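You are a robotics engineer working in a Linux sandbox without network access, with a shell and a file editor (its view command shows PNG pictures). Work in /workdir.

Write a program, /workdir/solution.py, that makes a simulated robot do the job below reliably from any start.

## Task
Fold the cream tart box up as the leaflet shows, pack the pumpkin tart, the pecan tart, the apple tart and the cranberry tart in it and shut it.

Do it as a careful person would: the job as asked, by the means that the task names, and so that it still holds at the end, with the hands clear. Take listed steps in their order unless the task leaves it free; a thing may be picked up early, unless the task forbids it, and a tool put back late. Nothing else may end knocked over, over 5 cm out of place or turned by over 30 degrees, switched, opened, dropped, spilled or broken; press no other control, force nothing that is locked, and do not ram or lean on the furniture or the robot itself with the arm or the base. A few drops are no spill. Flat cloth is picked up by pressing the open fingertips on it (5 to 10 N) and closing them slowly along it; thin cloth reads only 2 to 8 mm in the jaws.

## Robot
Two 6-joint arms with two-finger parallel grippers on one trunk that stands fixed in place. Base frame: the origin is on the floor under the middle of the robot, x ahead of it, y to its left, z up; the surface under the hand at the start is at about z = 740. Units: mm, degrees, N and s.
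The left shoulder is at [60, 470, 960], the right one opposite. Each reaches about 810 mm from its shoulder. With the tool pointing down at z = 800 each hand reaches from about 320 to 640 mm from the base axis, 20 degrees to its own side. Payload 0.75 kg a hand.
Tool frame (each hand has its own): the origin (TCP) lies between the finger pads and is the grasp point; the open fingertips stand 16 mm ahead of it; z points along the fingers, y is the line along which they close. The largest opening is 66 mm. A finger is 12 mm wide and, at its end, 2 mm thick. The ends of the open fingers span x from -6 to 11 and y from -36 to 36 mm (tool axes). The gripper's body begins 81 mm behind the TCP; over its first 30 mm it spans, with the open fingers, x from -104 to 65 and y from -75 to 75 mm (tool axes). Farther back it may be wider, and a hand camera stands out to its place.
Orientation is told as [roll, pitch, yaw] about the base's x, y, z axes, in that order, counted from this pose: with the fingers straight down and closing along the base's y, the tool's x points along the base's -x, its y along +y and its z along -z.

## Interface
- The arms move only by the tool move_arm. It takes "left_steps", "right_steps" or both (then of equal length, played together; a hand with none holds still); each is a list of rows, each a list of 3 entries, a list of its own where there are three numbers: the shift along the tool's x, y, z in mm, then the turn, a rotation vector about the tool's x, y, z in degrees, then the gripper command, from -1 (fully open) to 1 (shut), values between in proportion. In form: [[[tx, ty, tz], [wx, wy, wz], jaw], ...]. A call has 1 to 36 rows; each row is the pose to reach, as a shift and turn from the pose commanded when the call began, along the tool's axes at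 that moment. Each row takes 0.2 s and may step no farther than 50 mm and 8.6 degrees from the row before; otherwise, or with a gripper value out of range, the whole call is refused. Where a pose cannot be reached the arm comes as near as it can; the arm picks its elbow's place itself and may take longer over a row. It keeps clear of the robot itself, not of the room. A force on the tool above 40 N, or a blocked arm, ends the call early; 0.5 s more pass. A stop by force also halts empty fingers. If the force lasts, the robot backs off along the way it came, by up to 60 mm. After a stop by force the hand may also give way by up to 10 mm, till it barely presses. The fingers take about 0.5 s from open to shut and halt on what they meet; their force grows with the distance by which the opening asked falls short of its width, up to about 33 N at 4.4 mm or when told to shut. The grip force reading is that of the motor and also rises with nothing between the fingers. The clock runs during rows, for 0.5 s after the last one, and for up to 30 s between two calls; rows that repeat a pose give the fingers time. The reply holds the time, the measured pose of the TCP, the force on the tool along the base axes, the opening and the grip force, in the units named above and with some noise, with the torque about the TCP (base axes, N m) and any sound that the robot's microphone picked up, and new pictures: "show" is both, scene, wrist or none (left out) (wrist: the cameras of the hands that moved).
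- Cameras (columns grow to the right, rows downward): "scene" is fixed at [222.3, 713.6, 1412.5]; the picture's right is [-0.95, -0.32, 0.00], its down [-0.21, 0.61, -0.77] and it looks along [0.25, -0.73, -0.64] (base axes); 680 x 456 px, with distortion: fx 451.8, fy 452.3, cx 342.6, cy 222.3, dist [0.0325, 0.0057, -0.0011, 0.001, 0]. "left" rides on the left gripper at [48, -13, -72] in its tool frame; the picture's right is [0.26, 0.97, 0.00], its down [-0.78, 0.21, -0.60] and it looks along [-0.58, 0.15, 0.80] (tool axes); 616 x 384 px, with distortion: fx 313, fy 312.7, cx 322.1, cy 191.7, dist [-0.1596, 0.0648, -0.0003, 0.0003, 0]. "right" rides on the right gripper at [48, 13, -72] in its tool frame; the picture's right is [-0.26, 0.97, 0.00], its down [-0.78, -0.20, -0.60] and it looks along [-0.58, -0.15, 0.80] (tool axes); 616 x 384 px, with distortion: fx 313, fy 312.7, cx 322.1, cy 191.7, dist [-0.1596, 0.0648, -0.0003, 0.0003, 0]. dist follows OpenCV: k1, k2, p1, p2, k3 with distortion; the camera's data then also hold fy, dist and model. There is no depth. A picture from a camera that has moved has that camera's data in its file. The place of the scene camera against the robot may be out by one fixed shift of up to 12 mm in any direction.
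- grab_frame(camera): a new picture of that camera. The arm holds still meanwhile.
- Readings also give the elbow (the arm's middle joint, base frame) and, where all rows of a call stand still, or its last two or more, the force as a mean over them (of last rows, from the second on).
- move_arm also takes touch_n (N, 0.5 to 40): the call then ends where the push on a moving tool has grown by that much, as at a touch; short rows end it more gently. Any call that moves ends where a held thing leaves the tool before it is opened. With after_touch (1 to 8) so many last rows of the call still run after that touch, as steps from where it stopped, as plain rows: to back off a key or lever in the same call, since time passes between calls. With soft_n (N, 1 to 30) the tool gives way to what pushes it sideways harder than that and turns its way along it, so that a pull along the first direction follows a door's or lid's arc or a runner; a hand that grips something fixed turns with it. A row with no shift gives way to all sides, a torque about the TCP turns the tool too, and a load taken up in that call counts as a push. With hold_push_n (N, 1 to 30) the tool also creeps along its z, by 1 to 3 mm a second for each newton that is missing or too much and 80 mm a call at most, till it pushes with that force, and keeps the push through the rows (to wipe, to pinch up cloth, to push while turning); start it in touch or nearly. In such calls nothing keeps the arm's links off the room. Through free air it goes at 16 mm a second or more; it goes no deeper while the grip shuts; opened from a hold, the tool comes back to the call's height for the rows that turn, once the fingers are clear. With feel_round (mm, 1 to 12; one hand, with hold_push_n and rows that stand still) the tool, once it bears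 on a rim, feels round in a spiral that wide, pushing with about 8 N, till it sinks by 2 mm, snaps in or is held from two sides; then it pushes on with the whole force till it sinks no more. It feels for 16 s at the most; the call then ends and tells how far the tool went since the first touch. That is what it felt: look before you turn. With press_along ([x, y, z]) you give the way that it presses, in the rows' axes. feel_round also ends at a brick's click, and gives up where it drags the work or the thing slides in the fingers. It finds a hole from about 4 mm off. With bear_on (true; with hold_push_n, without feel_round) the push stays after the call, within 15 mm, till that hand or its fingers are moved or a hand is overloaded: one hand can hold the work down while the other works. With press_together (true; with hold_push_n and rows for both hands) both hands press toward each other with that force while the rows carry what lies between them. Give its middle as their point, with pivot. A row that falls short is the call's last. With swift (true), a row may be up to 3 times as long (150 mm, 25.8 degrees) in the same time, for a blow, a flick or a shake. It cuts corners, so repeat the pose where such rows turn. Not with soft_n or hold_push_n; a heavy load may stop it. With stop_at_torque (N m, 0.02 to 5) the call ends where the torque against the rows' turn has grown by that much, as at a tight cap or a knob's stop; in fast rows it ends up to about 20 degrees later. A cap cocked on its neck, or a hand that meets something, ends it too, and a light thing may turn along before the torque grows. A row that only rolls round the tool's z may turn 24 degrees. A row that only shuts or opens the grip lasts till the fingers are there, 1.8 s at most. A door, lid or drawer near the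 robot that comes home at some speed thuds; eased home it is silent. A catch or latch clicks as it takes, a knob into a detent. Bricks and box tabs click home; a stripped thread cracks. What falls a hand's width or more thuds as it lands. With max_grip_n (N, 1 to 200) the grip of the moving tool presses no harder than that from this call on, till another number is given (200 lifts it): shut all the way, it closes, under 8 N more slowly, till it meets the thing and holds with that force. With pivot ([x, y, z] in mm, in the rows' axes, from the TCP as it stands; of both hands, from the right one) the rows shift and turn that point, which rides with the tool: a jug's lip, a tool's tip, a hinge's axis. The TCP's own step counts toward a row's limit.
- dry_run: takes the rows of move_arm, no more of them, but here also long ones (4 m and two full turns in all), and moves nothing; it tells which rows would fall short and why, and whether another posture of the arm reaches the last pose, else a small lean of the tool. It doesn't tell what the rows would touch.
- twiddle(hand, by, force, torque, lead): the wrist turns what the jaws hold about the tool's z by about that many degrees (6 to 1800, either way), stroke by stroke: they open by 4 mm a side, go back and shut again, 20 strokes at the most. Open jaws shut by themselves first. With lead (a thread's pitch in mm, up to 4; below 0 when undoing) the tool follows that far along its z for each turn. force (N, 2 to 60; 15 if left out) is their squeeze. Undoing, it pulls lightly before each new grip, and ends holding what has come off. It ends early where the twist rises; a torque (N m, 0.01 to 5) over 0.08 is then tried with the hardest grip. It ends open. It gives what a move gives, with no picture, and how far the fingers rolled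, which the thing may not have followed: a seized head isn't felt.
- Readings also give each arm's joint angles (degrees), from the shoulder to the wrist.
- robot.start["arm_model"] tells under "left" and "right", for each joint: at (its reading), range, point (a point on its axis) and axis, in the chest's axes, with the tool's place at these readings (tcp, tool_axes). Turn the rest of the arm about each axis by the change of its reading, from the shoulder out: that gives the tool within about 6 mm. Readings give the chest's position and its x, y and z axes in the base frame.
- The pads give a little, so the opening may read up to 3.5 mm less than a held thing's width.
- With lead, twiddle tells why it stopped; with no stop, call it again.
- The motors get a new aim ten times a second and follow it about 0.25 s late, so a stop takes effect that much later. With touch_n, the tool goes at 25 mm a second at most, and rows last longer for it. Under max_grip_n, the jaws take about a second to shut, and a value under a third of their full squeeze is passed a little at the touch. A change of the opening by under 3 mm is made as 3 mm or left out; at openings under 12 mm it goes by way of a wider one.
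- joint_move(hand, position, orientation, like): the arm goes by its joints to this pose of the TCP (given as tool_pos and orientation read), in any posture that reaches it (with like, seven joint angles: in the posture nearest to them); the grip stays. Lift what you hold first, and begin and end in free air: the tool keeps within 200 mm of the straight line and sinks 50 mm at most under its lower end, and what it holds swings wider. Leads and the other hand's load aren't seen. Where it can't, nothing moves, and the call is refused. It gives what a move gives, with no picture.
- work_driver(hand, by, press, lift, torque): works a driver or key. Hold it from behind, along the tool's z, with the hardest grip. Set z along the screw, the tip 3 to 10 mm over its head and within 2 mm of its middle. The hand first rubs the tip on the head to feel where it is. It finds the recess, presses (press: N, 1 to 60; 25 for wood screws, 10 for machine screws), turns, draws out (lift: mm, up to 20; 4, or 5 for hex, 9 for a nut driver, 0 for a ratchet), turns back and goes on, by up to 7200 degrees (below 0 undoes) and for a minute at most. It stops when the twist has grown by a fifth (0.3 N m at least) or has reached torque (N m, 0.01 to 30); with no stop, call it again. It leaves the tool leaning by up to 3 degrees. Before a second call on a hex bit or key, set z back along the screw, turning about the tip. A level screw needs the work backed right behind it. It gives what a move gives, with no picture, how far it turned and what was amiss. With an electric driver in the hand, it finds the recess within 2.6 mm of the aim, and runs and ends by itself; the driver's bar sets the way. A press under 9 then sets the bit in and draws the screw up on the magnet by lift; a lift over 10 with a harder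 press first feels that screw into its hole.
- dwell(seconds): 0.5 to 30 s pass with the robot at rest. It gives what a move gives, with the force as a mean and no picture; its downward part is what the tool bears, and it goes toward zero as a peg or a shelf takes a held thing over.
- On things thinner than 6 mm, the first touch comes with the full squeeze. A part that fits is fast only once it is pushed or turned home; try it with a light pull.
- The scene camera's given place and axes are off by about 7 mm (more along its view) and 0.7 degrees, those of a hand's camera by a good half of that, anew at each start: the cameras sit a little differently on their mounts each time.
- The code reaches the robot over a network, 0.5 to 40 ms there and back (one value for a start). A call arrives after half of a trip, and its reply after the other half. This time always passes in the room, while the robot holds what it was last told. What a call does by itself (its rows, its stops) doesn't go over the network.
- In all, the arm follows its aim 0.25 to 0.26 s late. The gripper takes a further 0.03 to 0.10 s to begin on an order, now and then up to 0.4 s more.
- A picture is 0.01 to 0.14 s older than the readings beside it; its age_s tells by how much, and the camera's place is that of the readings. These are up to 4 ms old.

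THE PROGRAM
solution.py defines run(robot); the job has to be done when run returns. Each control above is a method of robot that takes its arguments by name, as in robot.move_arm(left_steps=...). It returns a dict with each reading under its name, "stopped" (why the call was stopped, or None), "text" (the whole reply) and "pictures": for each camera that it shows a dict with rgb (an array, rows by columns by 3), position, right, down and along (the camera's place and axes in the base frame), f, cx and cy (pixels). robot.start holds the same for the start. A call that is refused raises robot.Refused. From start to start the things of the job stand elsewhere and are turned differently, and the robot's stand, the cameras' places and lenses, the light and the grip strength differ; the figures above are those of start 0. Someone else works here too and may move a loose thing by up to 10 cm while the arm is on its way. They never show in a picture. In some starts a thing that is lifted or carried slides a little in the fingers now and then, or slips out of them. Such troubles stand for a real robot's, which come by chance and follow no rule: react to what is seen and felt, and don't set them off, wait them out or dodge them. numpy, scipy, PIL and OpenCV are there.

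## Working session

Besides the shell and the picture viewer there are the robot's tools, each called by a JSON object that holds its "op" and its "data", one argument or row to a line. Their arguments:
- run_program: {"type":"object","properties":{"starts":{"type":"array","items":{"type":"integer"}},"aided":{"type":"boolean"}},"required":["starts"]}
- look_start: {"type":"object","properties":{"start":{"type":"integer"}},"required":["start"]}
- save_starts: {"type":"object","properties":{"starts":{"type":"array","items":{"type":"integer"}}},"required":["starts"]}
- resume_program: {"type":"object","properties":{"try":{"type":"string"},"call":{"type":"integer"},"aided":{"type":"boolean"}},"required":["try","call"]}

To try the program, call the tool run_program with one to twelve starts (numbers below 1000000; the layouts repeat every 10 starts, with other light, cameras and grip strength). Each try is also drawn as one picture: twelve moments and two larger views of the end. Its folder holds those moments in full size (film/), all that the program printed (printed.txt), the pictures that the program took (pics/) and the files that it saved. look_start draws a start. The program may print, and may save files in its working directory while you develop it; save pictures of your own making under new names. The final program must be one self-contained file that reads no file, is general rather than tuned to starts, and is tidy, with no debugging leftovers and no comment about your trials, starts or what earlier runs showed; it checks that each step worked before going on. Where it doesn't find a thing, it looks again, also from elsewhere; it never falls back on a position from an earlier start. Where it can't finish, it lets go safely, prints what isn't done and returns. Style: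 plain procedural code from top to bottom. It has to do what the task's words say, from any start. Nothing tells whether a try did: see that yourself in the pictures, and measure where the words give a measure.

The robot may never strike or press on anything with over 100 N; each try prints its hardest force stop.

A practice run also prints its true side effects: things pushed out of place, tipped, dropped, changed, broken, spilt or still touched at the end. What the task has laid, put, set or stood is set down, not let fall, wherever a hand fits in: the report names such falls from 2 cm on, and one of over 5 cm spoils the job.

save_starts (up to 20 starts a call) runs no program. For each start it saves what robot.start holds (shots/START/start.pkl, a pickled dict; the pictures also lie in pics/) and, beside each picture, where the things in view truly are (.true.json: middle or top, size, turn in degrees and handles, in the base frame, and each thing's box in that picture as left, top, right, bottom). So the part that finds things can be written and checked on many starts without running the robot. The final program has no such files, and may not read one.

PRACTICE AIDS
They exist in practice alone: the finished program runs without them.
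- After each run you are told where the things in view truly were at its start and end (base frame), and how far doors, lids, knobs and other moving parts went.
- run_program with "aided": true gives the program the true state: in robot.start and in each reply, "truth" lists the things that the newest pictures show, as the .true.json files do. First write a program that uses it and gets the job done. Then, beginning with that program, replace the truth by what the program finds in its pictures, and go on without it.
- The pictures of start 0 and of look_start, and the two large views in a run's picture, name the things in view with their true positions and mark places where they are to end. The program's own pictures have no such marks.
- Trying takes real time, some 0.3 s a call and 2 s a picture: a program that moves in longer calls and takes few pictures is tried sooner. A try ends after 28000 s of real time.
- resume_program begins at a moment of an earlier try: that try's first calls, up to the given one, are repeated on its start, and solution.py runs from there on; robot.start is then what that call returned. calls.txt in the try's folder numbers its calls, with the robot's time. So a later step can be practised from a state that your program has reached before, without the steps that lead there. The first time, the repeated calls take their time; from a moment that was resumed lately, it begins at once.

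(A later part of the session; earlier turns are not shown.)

```bash
cd /workdir; ls; wc -l *.py; cat kin.py geo.py
```

```text
__pycache__
fit0.pkl
fit0.py
fit1.pkl
fit1.py
fit2.py
fit3.py
fit4.py
geo.py
kin.py
lib0.py
lib1.py
lib2.py
lib3.py
lib4.py
m.py
mont.py
o.sh
off.py
pics
q.py
runs
shots
solution.py
start0
t1.py
t2.py
t3.py
t4.py
t5.py
t6.py
top.py
v
vis0.py
   95 fit0.py
   21 fit1.py
   37 fit2.py
   58 fit3.py
   45 fit4.py
   58 geo.py
   44 kin.py
   29 lib0.py
   62 lib1.py
  123 lib2.py
  156 lib3.py
  516 lib4.py
   12 m.py
   15 mont.py
    4 off.py
   11 q.py
    5 solution.py
   16 t1.py
   14 t2.py
    8 t3.py
   13 t4.py
    9 t5.py
    4 t6.py
   27 top.py
   17 vis0.py
 1399 total
import numpy as np
from scipy.spatial.transform import Rotation as Rot
R0 = np.diag([-1., 1., -1.])
def rot_of(o): return Rot.from_euler('xyz', o, degrees=True).as_matrix() @ R0
def ori_of(R): return Rot.from_matrix(R @ R0.T).as_euler('xyz', degrees=True)
def rx(a): a=np.radians(a); c,s=np.cos(a),np.sin(a); return np.array([[1,0,0],[0,c,-s],[0,s,c]])
def ry(a): a=np.radians(a); c,s=np.cos(a),np.sin(a); return np.array([[c,0,s],[0,1,0],[-s,0,c]])
def rz(a): a=np.radians(a); c,s=np.cos(a),np.sin(a); return np.array([[c,-s,0],[s,c,0],[0,0,1]])
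def unit(v): v=np.asarray(v,float); return v/np.linalg.norm(v)
SH={'left':np.array([60,470,960.]),'right':np.array([60,-470,960.])}
SG={'left':-1,'right':1}
L1,L2,L3,BEND=np.hypot(300,60),300.,199.8,np.degrees(np.arctan2(60,300))
LO=np.array([-175,-104,2,-175,-105,-175.]); HI=np.array([175,70,178,175,126,175.])
def q6(q7): return np.delete(np.asarray(q7,float),2)
def fk(h,q,full=False):
    s=SG[h]
    A=rz(s*q[0])@ry(q[1]); e=SH[h]+A@[60,0,300]
    B=A@ry(q[2]); w=e+B@[0,0,L2]
    R=B@rz(s*q[3])@ry(q[4])@rz(s*q[5])
    p=w+R[:,2]*L3
    return (p,R,e,w) if full else (p,R)
def ik(h,p,R,near=None):
    s=SG[h]; w=np.asarray(p)-R[:,2]*L3-SH[h]
    r=np.hypot(w[0],w[1]); d=np.linalg.norm(w)
    c=(d*d-L1*L1-L2*L2)/(2*L1*L2)
    if abs(c)>1: return None
    el=np.degrees(np.arccos(c))
    a=np.degrees(np.arctan2(r,w[2])-np.arctan2(L2*np.sin(np.radians(el)),L1+L2*c))
    q1=s*np.degrees(np.arctan2(w[1],w[0])); q2=a-BEND; q3=el+BEND
    M=(rz(s*q1)@ry(q2+q3)).T@R
    q5=np.degrees(np.arccos(np.clip(M[2,2],-1,1)))
    q4=s*np.degrees(np.arctan2(M[1,2],M[0,2])); q7=s*np.degrees(np.arctan2(M[2,1],-M[2,0]))
    A=np.array([q1,q2,q3,q4,q5,q7])
    if near is not None:
        wrap=lambda x:(x+180)%360-180
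        Bq=np.array([q1,q2,q3,wrap(q4+180),-q5,wrap(q7+180)])
        if np.abs(Bq-near).sum()<np.abs(A-near).sum(): return Bq
    return A
def reach(h,p,R): return np.linalg.norm(np.asarray(p)-R[:,2]*L3-SH[h])
def tool(z,x=None,y=None):
    z=unit(z)
    if x is not None:
        x=unit(x-z*np.dot(x,z)); return np.column_stack([x,np.cross(z,x),z])
    y=unit(y-z*np.dot(y,z)); return np.column_stack([np.cross(y,z),y,z])
import numpy as np
from kin import *
TABLE=740.; Z=np.array([0,0,1.])
def _panels():
    P={'floor':(None,(0,0),(0,1),[(-81.5,-81.5),(81.5,-81.5),(81.5,81.5),(-81.5,81.5)])}
    sym=lambda pts:pts+[(-u,v) for u,v in pts[::-1]]
    P['front wall']=('floor',(0,-81.5),(0,-1),sym([(82.7,-81.5),(82.7,-132.5)]))
    P['wall top']=('front wall',(0,-132.5),(0,-1),sym([(78.5,-132.5),(78.5,-138.7)]))
    P['inner wall']=('wall top',(0,-138.7),(0,-1),sym([(78.5,-138.7),(75.6,-187.2)]))
    P['back wall']=('floor',(0,81.5),(0,1),sym([(81.4,81.5),(81.4,134)]))
    P['lid']=('back wall',(0,134),(0,1),sym([(77.7,134),(77.7,286)]))
    P['lid flap']=('lid',(0,286),(0,1),sym([(72.5,286),(60.5,328.9)]))
    for s,n in ((-1,'left'),(1,'right')):
        P[n+' side']=('floor',(s*81.5,0),(s,0),[(s*81.5,-78),(s*132.2,-78),(s*132.2,78),(s*81.5,78)])
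        for t,m in ((-1,'front'),(1,'back')):
            P[f'{n} {m} ear']=(n+' side',(s*107,t*78),(0,t),[(s*u,t*v) for u,v in ((84.5,78),(130.3,78),(130.3,117.1),(120.3,137.2),(84.5,137.2))])
        P[n+' lid wing']=('lid',(s*77.7,215),(s,0),[(s*u,v) for u,v in ((77.7,139.5),(85.8,141.6),(94.9,147.6),(106.3,161.2),(119.8,186.2),(119.9,262.7),(77.7,279.4))])
    return {k:(p,np.array([*h,0.]),np.array([*o,0.]),np.array([(u,v,0.) for u,v in poly])) for k,(p,h,o,poly) in P.items()}
PANELS=_panels()
def turn(axis,deg):
    x,y,z=axis; K=np.array([[0,-z,y],[z,0,-x],[-y,x,0]]); a=np.radians(deg)
    return np.eye(3)+np.sin(a)*K+(1-np.cos(a))*K@K
def fold(box,ang):
    """rigid map (R,t) from flat blank coordinates to the world for every panel; box=(x,y,yaw)"""
    T={}
    for n,(par,h,o,poly) in PANELS.items():
        if par is None: T[n]=(rz(box[2]),np.array([box[0],box[1],TABLE+1.5])); continue
        R,t=T[par]; Q=turn(np.cross(o,Z),ang.get(n,0.)); T[n]=(R@Q,t+R@(h-Q@h))
    return T
def solid(R,t,lo,hi):
    lo,hi=np.array(lo,float),np.array(hi,float); return R,t+R@((lo+hi)/2),(hi-lo)/2
def panel_solids(T,skip=()):
    return [solid(*T[n],poly.min(0)-1.5*Z,poly.max(0)+1.5*Z) for n,(_,_,_,poly) in PANELS.items() if n not in skip]
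def gap(P,solids):
    if not solids: return 1e3
    R,c,h=(np.array(a) for a in zip(*solids))
    d=np.abs(np.einsum('sij,spi->spj',R,P[None]-c[:,None]))-h[:,None]
    return (np.linalg.norm(np.maximum(d,0),axis=2)+np.minimum(d.max(2),0)).min()
PARTS=[((-20,-76,-97),(20,76,-71)),((-32,-36,-200),(32,36,-95)),((-112,-22,-135),(-20,22,-88))]
def parts(h):
    s=SG[h]; return PARTS+[((20,s*13-22,-100),(65,s*13+22,-68))]
def _shell(lo,hi,step=22):
    g=[np.linspace(a,b,int(np.ceil((b-a)/step))+1) for a,b in zip(lo,hi)]
    P=np.stack(np.meshgrid(*g),-1).reshape(-1,3)
    return P[((P==lo)|(P==hi)).sum(1)>=2]
BODY={h:np.vstack([_shell(*b) for b in parts(h)]) for h in SH}
DEPTH=np.array([0,2,4,7,10,14,18,23,28,34,40,50,60,72,85.])
def finger(w,side):
    d=DEPTH; e=np.minimum(d,45); xs=(-3-.31*e,8+.22*e)
    return np.vstack([np.column_stack([x,side*y,16-d]) for x,y in ((xs[0],w/2+0*d),(xs[1],w/2+0*d),(xs[0],w/2+2+.38*e),(xs[1],w/2+2+.38*e))])
def fingers(w): return np.vstack([finger(w,1),finger(w,-1)])
def hand_solids(h,p,R,w):
    S=[solid(R,p,*b) for b in parts(h)]
    for s in (-1,1):
        for d0,d1 in ((0,15),(15,35),(35,87)):
            e=min(d1,45); ys=sorted((s*w/2,s*(w/2+2+.38*e))); S.append(solid(R,p,(-3-.31*e,ys[0],16-d1),(8+.22*e,ys[1],16-d0)))
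    return S
PLATFORM=solid(np.eye(3),np.zeros(3),(-300,-900,795),(190,900,832))
```

```bash
cd /workdir; cat lib3.py lib1.py vis0.py
```

```text
import numpy as np, cv2, time, json, pickle, os, sys
from kin import *
from vis0 import *
np.set_printoptions(suppress=True,precision=1,linewidth=170)
class S: pass
st = S()
HANDS=('left','right')
CAL={'left':(np.array([-0.3,0.51,-0.59,-0.22,-1.99,5.39]),np.array([-11.48,-0.34,-0.51])),
     'right':(np.array([0.21,0,-0.21,0.17,-2.29,4.14]),np.array([-7.45,-1.01,0.22]))}
CO=np.array([.65,.125,.14,.4,.3,.5])
FR=np.array([.12,.70,.37,.1,.27,.1])
def frames(h,q):
    s=SG[h]; A0=rz(s*q[0]); A=A0@ry(q[1]); e=SH[h]+A@[60,0,300]; B=A@ry(q[2]); w=e+B@[0,0,L2]
    B2=B@rz(s*q[3]); B3=B2@ry(q[4]); R=B3@rz(s*q[5])
    ax=np.array([[0,0,s],A0[:,1],A0[:,1],s*B[:,2],B2[:,1],s*R[:,2]]); pt=np.array([SH[h],SH[h],e,w,w,w])
    return ax,pt,e,w,R
def grav(h,q):
    ax,pt,e,w,R=frames(h,q); g=np.array([0,0,-9.81e-3])
    ms=[((SH[h]+e)/2+(e-SH[h])*.15,.8,2),((e+w)/2,.75,3),(w+R@[-8,0,80],.8,6)]
    return np.array([sum(np.dot(ax[j],np.cross(c-pt[j],m*g)) for c,m,k in ms if j<k) for j in range(6)])
def droop(h,q,tau=0):
    G=grav(h,q)
    return np.array([0,.137,.11,1.,.4,0])*G+[0,.18,0,0,0,0], np.array([.12,.17,0,.15,.25,.2])+np.array([0,.092,.13,0,0,0])*np.abs(G-tau)
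def sag(h,q): return droop(h,q)[0]
def qmeas(h,r=None):
    r=r or st.last; q=q6(r[h+'_joint angles']); return q
def true(h,r=None):
    p,R=fk(h,qmeas(h,r)+CAL[h][0]); return p+CAL[h][1],R
def qof(h,p,R,near=None):
    q=ik(h,np.asarray(p)-CAL[h][1],R,near); 
    return None if q is None else q-CAL[h][0]
def init(robot,state=None):
    sys.stdout=open('out.txt','w',buffering=1)
    st.robot=robot; st.last=robot.start; st.log=[]; st.ncall=0
    st.bias={h:np.zeros(6) for h in HANDS}; st.s={h:np.zeros(6) for h in HANDS}
    st.des={h:true(h) for h in HANDS}; st.qd={h:qmeas(h) for h in HANDS}
    st.cmd={h:fk(h,qmeas(h)-sag(h,qmeas(h))) for h in HANDS}
    st.force={h:np.zeros(3) for h in HANDS}; st.jaw={h:-1. for h in HANDS}; st.box=(np.array([425,19.3,740.]),13.2)
    if state:
        run,n=state; d=[d for d in pickle.load(open(f'/workdir/runs/{run}/log.pkl','rb')) if d['n']==n][-1]
        for k,v in d['st'].items(): setattr(st,k,v)
        st.ncall=n
    rec(robot.start,'start')
def sync(h,p,R,near=None):
    q=qof(h,p,R,near); s=np.sign(q-qmeas(h)); pc,Rc=fk(h,q-sag(h,q)+droop(h,q)[1]*s)
    r=st.last=st.robot.joint_move(hand=h,position=pc.tolist(),orientation=ori_of(Rc).tolist(),like=np.insert(q,2,0).tolist()); st.ncall+=1
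    st.cmd[h]=(pc,Rc); st.des[h]=(np.array(p,float),R); st.qd[h]=q; st.s[h]=s; st.force[h]=np.zeros(3); rec(r,'sync')
    if np.abs(qmeas(h)-q).max()>2 or r['stopped']: print('  !! sync off',h,q,qmeas(h),r['stopped'])
def ang(Ra,Rb): return np.degrees(Rot.from_matrix(Ra.T@Rb).magnitude())
def lerp(a,b,t):
    return (a[0]+(b[0]-a[0])*t, a[1]@Rot.from_rotvec(Rot.from_matrix(a[1].T@b[1]).as_rotvec()*t).as_matrix(), a[2]+(b[2]-a[2])*t, a[3]+(b[3]-a[3])*t)
def torque(h,q,F):
    ax,pt,e,w,R=frames(h,q); return np.cross(ax,w+R[:,2]*(L3+16)-pt)@F/1000
def play(paths, step=25., turn=6., show=None, hold=0, tag='', fstep=4., press=None, **kw):
    cur={h:st.des[h]+(st.jaw[h],st.force[h]) for h in paths}
    rows={h:[] for h in paths}
    for i in range(max(len(p) for p in paths.values())):
        nxt={}
        for h in paths:
            w=(tuple(paths[h][i]) if i<len(paths[h]) else ())+(None,)*4
            nxt[h]=tuple(c if v is None else np.array(v,float) for v,c in zip(w,cur[h]))
        n=max(1,*[int(np.ceil(max(np.linalg.norm(nxt[h][0]-cur[h][0])/step, ang(nxt[h][1],cur[h][1])/turn,np.linalg.norm(nxt[h][3]-cur[h][3])/fstep)-1e-6)) for h in paths])
        for h in paths: rows[h]+= [lerp(cur[h],nxt[h],k/n) for k in range(1,n+1)]
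        cur=nxt
    cmds={}
    for h in paths:
        rows[h]+=[rows[h][-1]]*hold; cmds[h]=[]; qp=st.qd[h]; s=st.s[h]; vp=qp+CO*torque(h,qp,st.force[h])
        for p,R,j,F in rows[h]:
            q=qof(h,p,R,qp)
            if q is None or (q<LO).any() or (q>HI).any(): raise RuntimeError(f'unreachable {tag} {h} {p} {reach(h,p,R)} {q}')
            if np.abs(q-qp).max()>25: print('  fast joint',tag,h,q,qp)
            tau=torque(h,q,F); v=q+CO*tau; s=np.clip(s+(v-vp)/.12,-1,1); s=np.where((np.abs(tau)>1.5)&(F[2]<-10),np.sign(tau),s); qp=q; vp=v; sg,fr=droop(h,q,tau)
            cmds[h].append(fk(h,v-sg+fr*s)+(float(j),q,s))
    N=len(rows[h])
    for a in range(0,N,36):
        args={}
        for h in paths:
            p0,Rc=st.cmd[h]
            args[h+'_steps']=[[(Rc.T@(p-p0)).tolist(), Rot.from_matrix(Rc.T@R).as_rotvec(degrees=True).tolist(), float(np.clip(j,-1,1))] for p,R,j,q,s in cmds[h][a:a+36]]
        if press: args.update(hold_push_n=press,press_along=(Rc.T@[0,0,-1.]).tolist())
        if show and a+36>=N: args['show']=show
        r=st.last=st.robot.move_arm(**args,**kw); st.ncall+=1
        short=[l for l in r['text'].split('\n') if 'out of reach' in l or 'sound' in l.lower() or 'heard' in l]
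        for h in paths:
            k=min(a+36,N)-1; p,R,j,q,s=cmds[h][k]; st.cmd[h]=(p,R); st.jaw[h]=j; st.qd[h]=q; st.s[h]=s; st.des[h]=rows[h][k][:2]; st.force[h]=rows[h][k][3]
            if r['stopped'] or any('out of reach' in l for l in short): st.cmd[h]=fk(h,qmeas(h)-sag(h,qmeas(h))); st.des[h]=true(h); st.qd[h]=qmeas(h); st.s[h]=0*s; st.force[h]=np.zeros(3)
        rec(r,tag)
        if r['stopped'] or short: print('  !!',tag,r['stopped'],short)
        if r['stopped'] and 'held thing left' in r['stopped']:
            import re
            k=a+int(re.search(r'row (\d+)',r['stopped']).group(1))-1
            return play({h:rows[h][k:] for h in paths},step,turn,show,0,tag,100,press,**kw)
        if r['stopped'] or any('out of reach' in l for l in short):
            if 'touch_n' not in kw: raise RuntimeError('stopped')
            break
    return r
def rec(r,tag=''):
    import copy
    d=dict(r); d['tag']=tag; d['n']=st.ncall
    d['st']=copy.deepcopy({k:getattr(st,k) for k in ('cmd','des','qd','s','jaw','bias','box','force')})
    d['state']={k:st.last[k] for k in st.last if k.startswith(('left_','right_'))}
    st.log.append(d)
def save(): pickle.dump(st.log,open('log.pkl','wb'))
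def go(h,p=None,R=None,jaw=None,F=None,**kw): return play({h:[(p,R,jaw,F)]},**kw)
def grab(c,tag=''):
    r=st.robot.grab_frame(camera=c); st.ncall+=1; rec(r,tag); return r
def B(*p): return st.box[0]+rz(st.box[1])@np.array(p if len(p)==3 else p[0],float)
def D(*p): return rz(st.box[1])@np.array(p if len(p)==3 else p[0],float)
def inB(P): return (np.asarray(P)-st.box[0])@rz(st.box[1])
def jaw_of(w): return 1-2*w/66.
def at(P,R,local,jaw=None,F=None): return (np.asarray(P)-R@np.asarray(local,float),R,jaw,F)
def lowtip(R,y):
    """tool-frame corner of the finger at y that is lowest"""
    c=[np.array([x,y+np.sign(y)*dy,16.]) for x in (-3,8) for dy in (0,2)] if y else [np.array([x,dy,16.]) for x in (-3,8) for dy in (-2,2)]
    return min(c,key=lambda c:(R@c)[2])
def angles(r=None):
    r=r or st.last; t=r.get('truth') or []
    sh=lambda n:''.join(w[0] for w in n.split()[3:]).upper()
    b=[x for x in t if x['name']=='cream tart box']
    return ' '.join(sorted(f"{sh(x['name'])}={x['now']:.1f}" for x in t if 'now' in x and abs(x['now'])>.45))+(f" box {b[0]['centre']} y{b[0]['yaw']:.0f} t{b[0]['tilt']}" if b else '')
def rep(h,local,tag='',box=False):
    p,R=true(h); pd,Rd=st.des[h]; f=lambda v:','.join(f'{x:.1f}' for x in v)
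    a=angles()
    print(st.ncall,tag,h[0],f(inB(p+R@local)),'e',f((p+R@local-pd-Rd@local)@rz(st.box[1])),'F',','.join(f'{x:.0f}' for x in np.array(st.last[h+'_force'])@rz(st.box[1])),a if box else a.split(' box')[0])
def boxtruth():
    b=[x for x in st.last['truth'] if x['name']=='cream tart box'][0]
    st.box=(np.array(b['centre'][:2]+[740.]),b['yaw'])
def guard(f):
    def run(robot):
        try: f(robot)
        except Exception:
            import traceback; traceback.print_exc(file=sys.stdout)
        save()
    return run
def hinge(n):
    a=[x['now'] for x in st.last['truth'] if x['name']=='cream tart box '+n]
    return a[0] if a else None
def dwell(t):
    st.last=st.robot.dwell(seconds=t); st.ncall+=1; rec(st.last,'dwell')
def cs(a): return np.cos(np.radians(a)),np.sin(np.radians(a))
def want(ok,msg=''):
    if not ok: raise RuntimeError('failed '+msg)

def resync(h,d=(0,0,0)): sync(h,st.des[h][0]+d,st.des[h][1],st.qd[h])
def drag(h,Rb,pt,goal,yaw,N=5,jaw=-1):
    """Rb: tool axes in box frame"""
    for it in range(4):
        boxtruth(); R=lambda:rz(st.box[1])@Rb; c=lowtip(R(),0); c[1]=0
        if np.linalg.norm(st.box[0][:2]-goal)<3 and abs(st.box[1]-yaw)<1.5: break
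        w=at(B(*pt,40),R(),c,jaw)
        if it==0: sync(h,*w[:2])
        play({h:[w,at(B(*pt,12),R(),c,jaw)]}); play({h:[at(B(*pt,3),R(),c)]},step=5,hold=6,press=N)
        p0=B(*pt,3); st.box=(np.array([*goal,740.]),yaw); F=unit(B(*pt,3)-p0)*N*.8
        play({h:[(None,None,None,F),at(B(*pt,3),R(),c,None,F)]},step=6,turn=2,hold=1,press=N); rep(h,c,'drag',True)
        play({h:[(None,None,None,[0,0,0]),at(B(*pt,40),R(),c)]}); resync(h); rep(h,c,'up',True)
    boxtruth()
import numpy as np, cv2, time, json, pickle, os
from kin import *
class S: pass
st = S()
HANDS=('left','right')
CAM={'left':(np.array([48,-13,-72.]),np.array([[0.2588,0.9659,0],[-0.775,0.2077,-0.597],[-0.5766,0.1545,0.8023]]).T),
     'right':(np.array([48,13,-72.]),np.array([[-0.2588,0.9659,0],[-0.775,-0.2077,-0.597],[-0.5766,-0.1545,0.8023]]).T)}
def init(robot):
    st.robot = robot; st.last = robot.start; st.log=[]
    st.cmd = {h: meas(h) for h in HANDS}
    st.jaw = {h: 1-2*robot.start[h+'_opening']/66. if robot.start[h+'_opening']<65 else -1. for h in HANDS}
def meas(h,r=None):
    r=r or st.last
    return np.array(r[h+'_tool_pos'], float), rot_of(r[h+'_orientation'])
def ang(Ra,Rb): return np.degrees(Rot.from_matrix(Ra.T@Rb).magnitude())
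def lerp(a,b,t):
    return (a[0]+(b[0]-a[0])*t, a[1]@Rot.from_rotvec(Rot.from_matrix(a[1].T@b[1]).as_rotvec()*t).as_matrix(), a[2]+(b[2]-a[2])*t)
def play(paths, step=30., turn=8., show=None, hold=0, tag='', **kw):
    """paths: hand -> list of (p,R,jaw), equal lengths"""
    cur={h:(st.cmd[h][0],st.cmd[h][1],st.jaw[h]) for h in paths}
    rows={h:[] for h in paths}
    for i in range(len(next(iter(paths.values())))):
        nxt={}
        for h in paths:
            p,R,j=paths[h][i]
            nxt[h]=(cur[h][0] if p is None else np.array(p,float), cur[h][1] if R is None else R, cur[h][2] if j is None else j)
        n=max(1,*[int(np.ceil(max(np.linalg.norm(nxt[h][0]-cur[h][0])/step, ang(nxt[h][1],cur[h][1])/turn)-1e-6)) for h in paths])
        for h in paths: rows[h]+= [lerp(cur[h],nxt[h],k/n) for k in range(1,n+1)]
        cur=nxt
    for h in paths:
        rows[h]+=[rows[h][-1]]*hold
        bad=[i for i,(p,R,j) in enumerate(rows[h]) if ik(h,p,R) is None]
        if bad: print('UNREACHABLE',tag,h,bad,max(reach(h,p,R) for p,R,j in rows[h]))
    N=len(rows[h])
    for a in range(0,N,36):
        args={}
        for h in paths:
            p0,Rc=st.cmd[h]
            args[h+'_steps']=[[(Rc.T@(p-p0)).tolist(), Rot.from_matrix(Rc.T@R).as_rotvec(degrees=True).tolist(), float(np.clip(j,-1,1))] for p,R,j in rows[h][a:a+36]]
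        if show and a+36>=N: args['show']=show
        r=st.last=st.robot.move_arm(**args,**kw)
        short=[l for l in r['text'].split('\n') if 'out of reach' in l or 'sound' in l.lower() or 'heard' in l]
        for h in paths:
            p,R,j=rows[h][min(a+36,N)-1]; st.cmd[h]=(p,R); st.jaw[h]=j
            if r['stopped'] or any('out of reach' in l for l in short): st.cmd[h]=meas(h)
        rec(r,tag)
        if r['stopped'] or short: print('  !!',tag,r['stopped'],short)
        if r['stopped']: break
    return r
def rec(r,tag=''):
    d={k:v for k,v in r.items() if k!='text'}; d['cmd']=dict(st.cmd); d['tag']=tag; d['text']=r['text']
    d['state']={k:st.last[k] for k in st.last if k.startswith(('left_','right_'))}
    st.log.append(d)
def save(): pickle.dump(st.log,open('log.pkl','wb'))
def go(h,p=None,R=None,jaw=None,**kw): return play({h:[(p,R,jaw)]},**kw)
def grab(c,tag=''):
    r=st.robot.grab_frame(camera=c); rec(r,tag); return r
def look_pose(h,cam,target,xhint):
    """tool pose so the camera is at cam looking at target, picture's up toward xhint"""
    al=unit(np.array(target,float)-cam); dn=-np.array(xhint,float); dn=unit(dn-al*np.dot(al,dn)); C=np.column_stack([np.cross(dn,al),dn,al])
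    U,_,Vt=np.linalg.svd(C@CAM[h][1].T); R=U@Vt
    return np.array(cam,float)-R@CAM[h][0],R
import numpy as np, cv2
from kin import *
def cam_of(pic):
    C=np.column_stack([pic['right'],pic['down'],pic['along']]); U,_,Vt=np.linalg.svd(C)
    return np.array(pic['position'],float),U@Vt
def project(pic,P,cam=None):
    c,C=cam or cam_of(pic)
    X=(np.asarray(P,float)-c)@C
    z=np.maximum(X[...,2],1e-3); x=X[...,0]/z; y=X[...,1]/z
    k1,k2,p1,p2,k3=pic['dist']; r2=x*x+y*y; f=1+k1*r2+k2*r2*r2+k3*r2**3
    xd=x*f+2*p1*x*y+p2*(r2+2*x*x); yd=y*f+p1*(r2+2*y*y)+2*p2*x*y
    return np.stack([pic['f']*xd+pic['cx'],pic['fy']*yd+pic['cy']],-1)
def ortho(pic,c,yaw,z=743,s=2,ur=(-160,160),vr=(-220,360),cam=None):
    v,u=np.meshgrid(np.arange(vr[0],vr[1],1/s),np.arange(ur[0],ur[1],1/s))
    P=np.stack([u,v,0*u],-1)@rz(yaw).T+[c[0],c[1],z]
    px=project(pic,P,cam).astype(np.float32)
    return cv2.remap(pic['rgb'][...,::-1],px[...,0],px[...,1],cv2.INTER_LINEAR)
```

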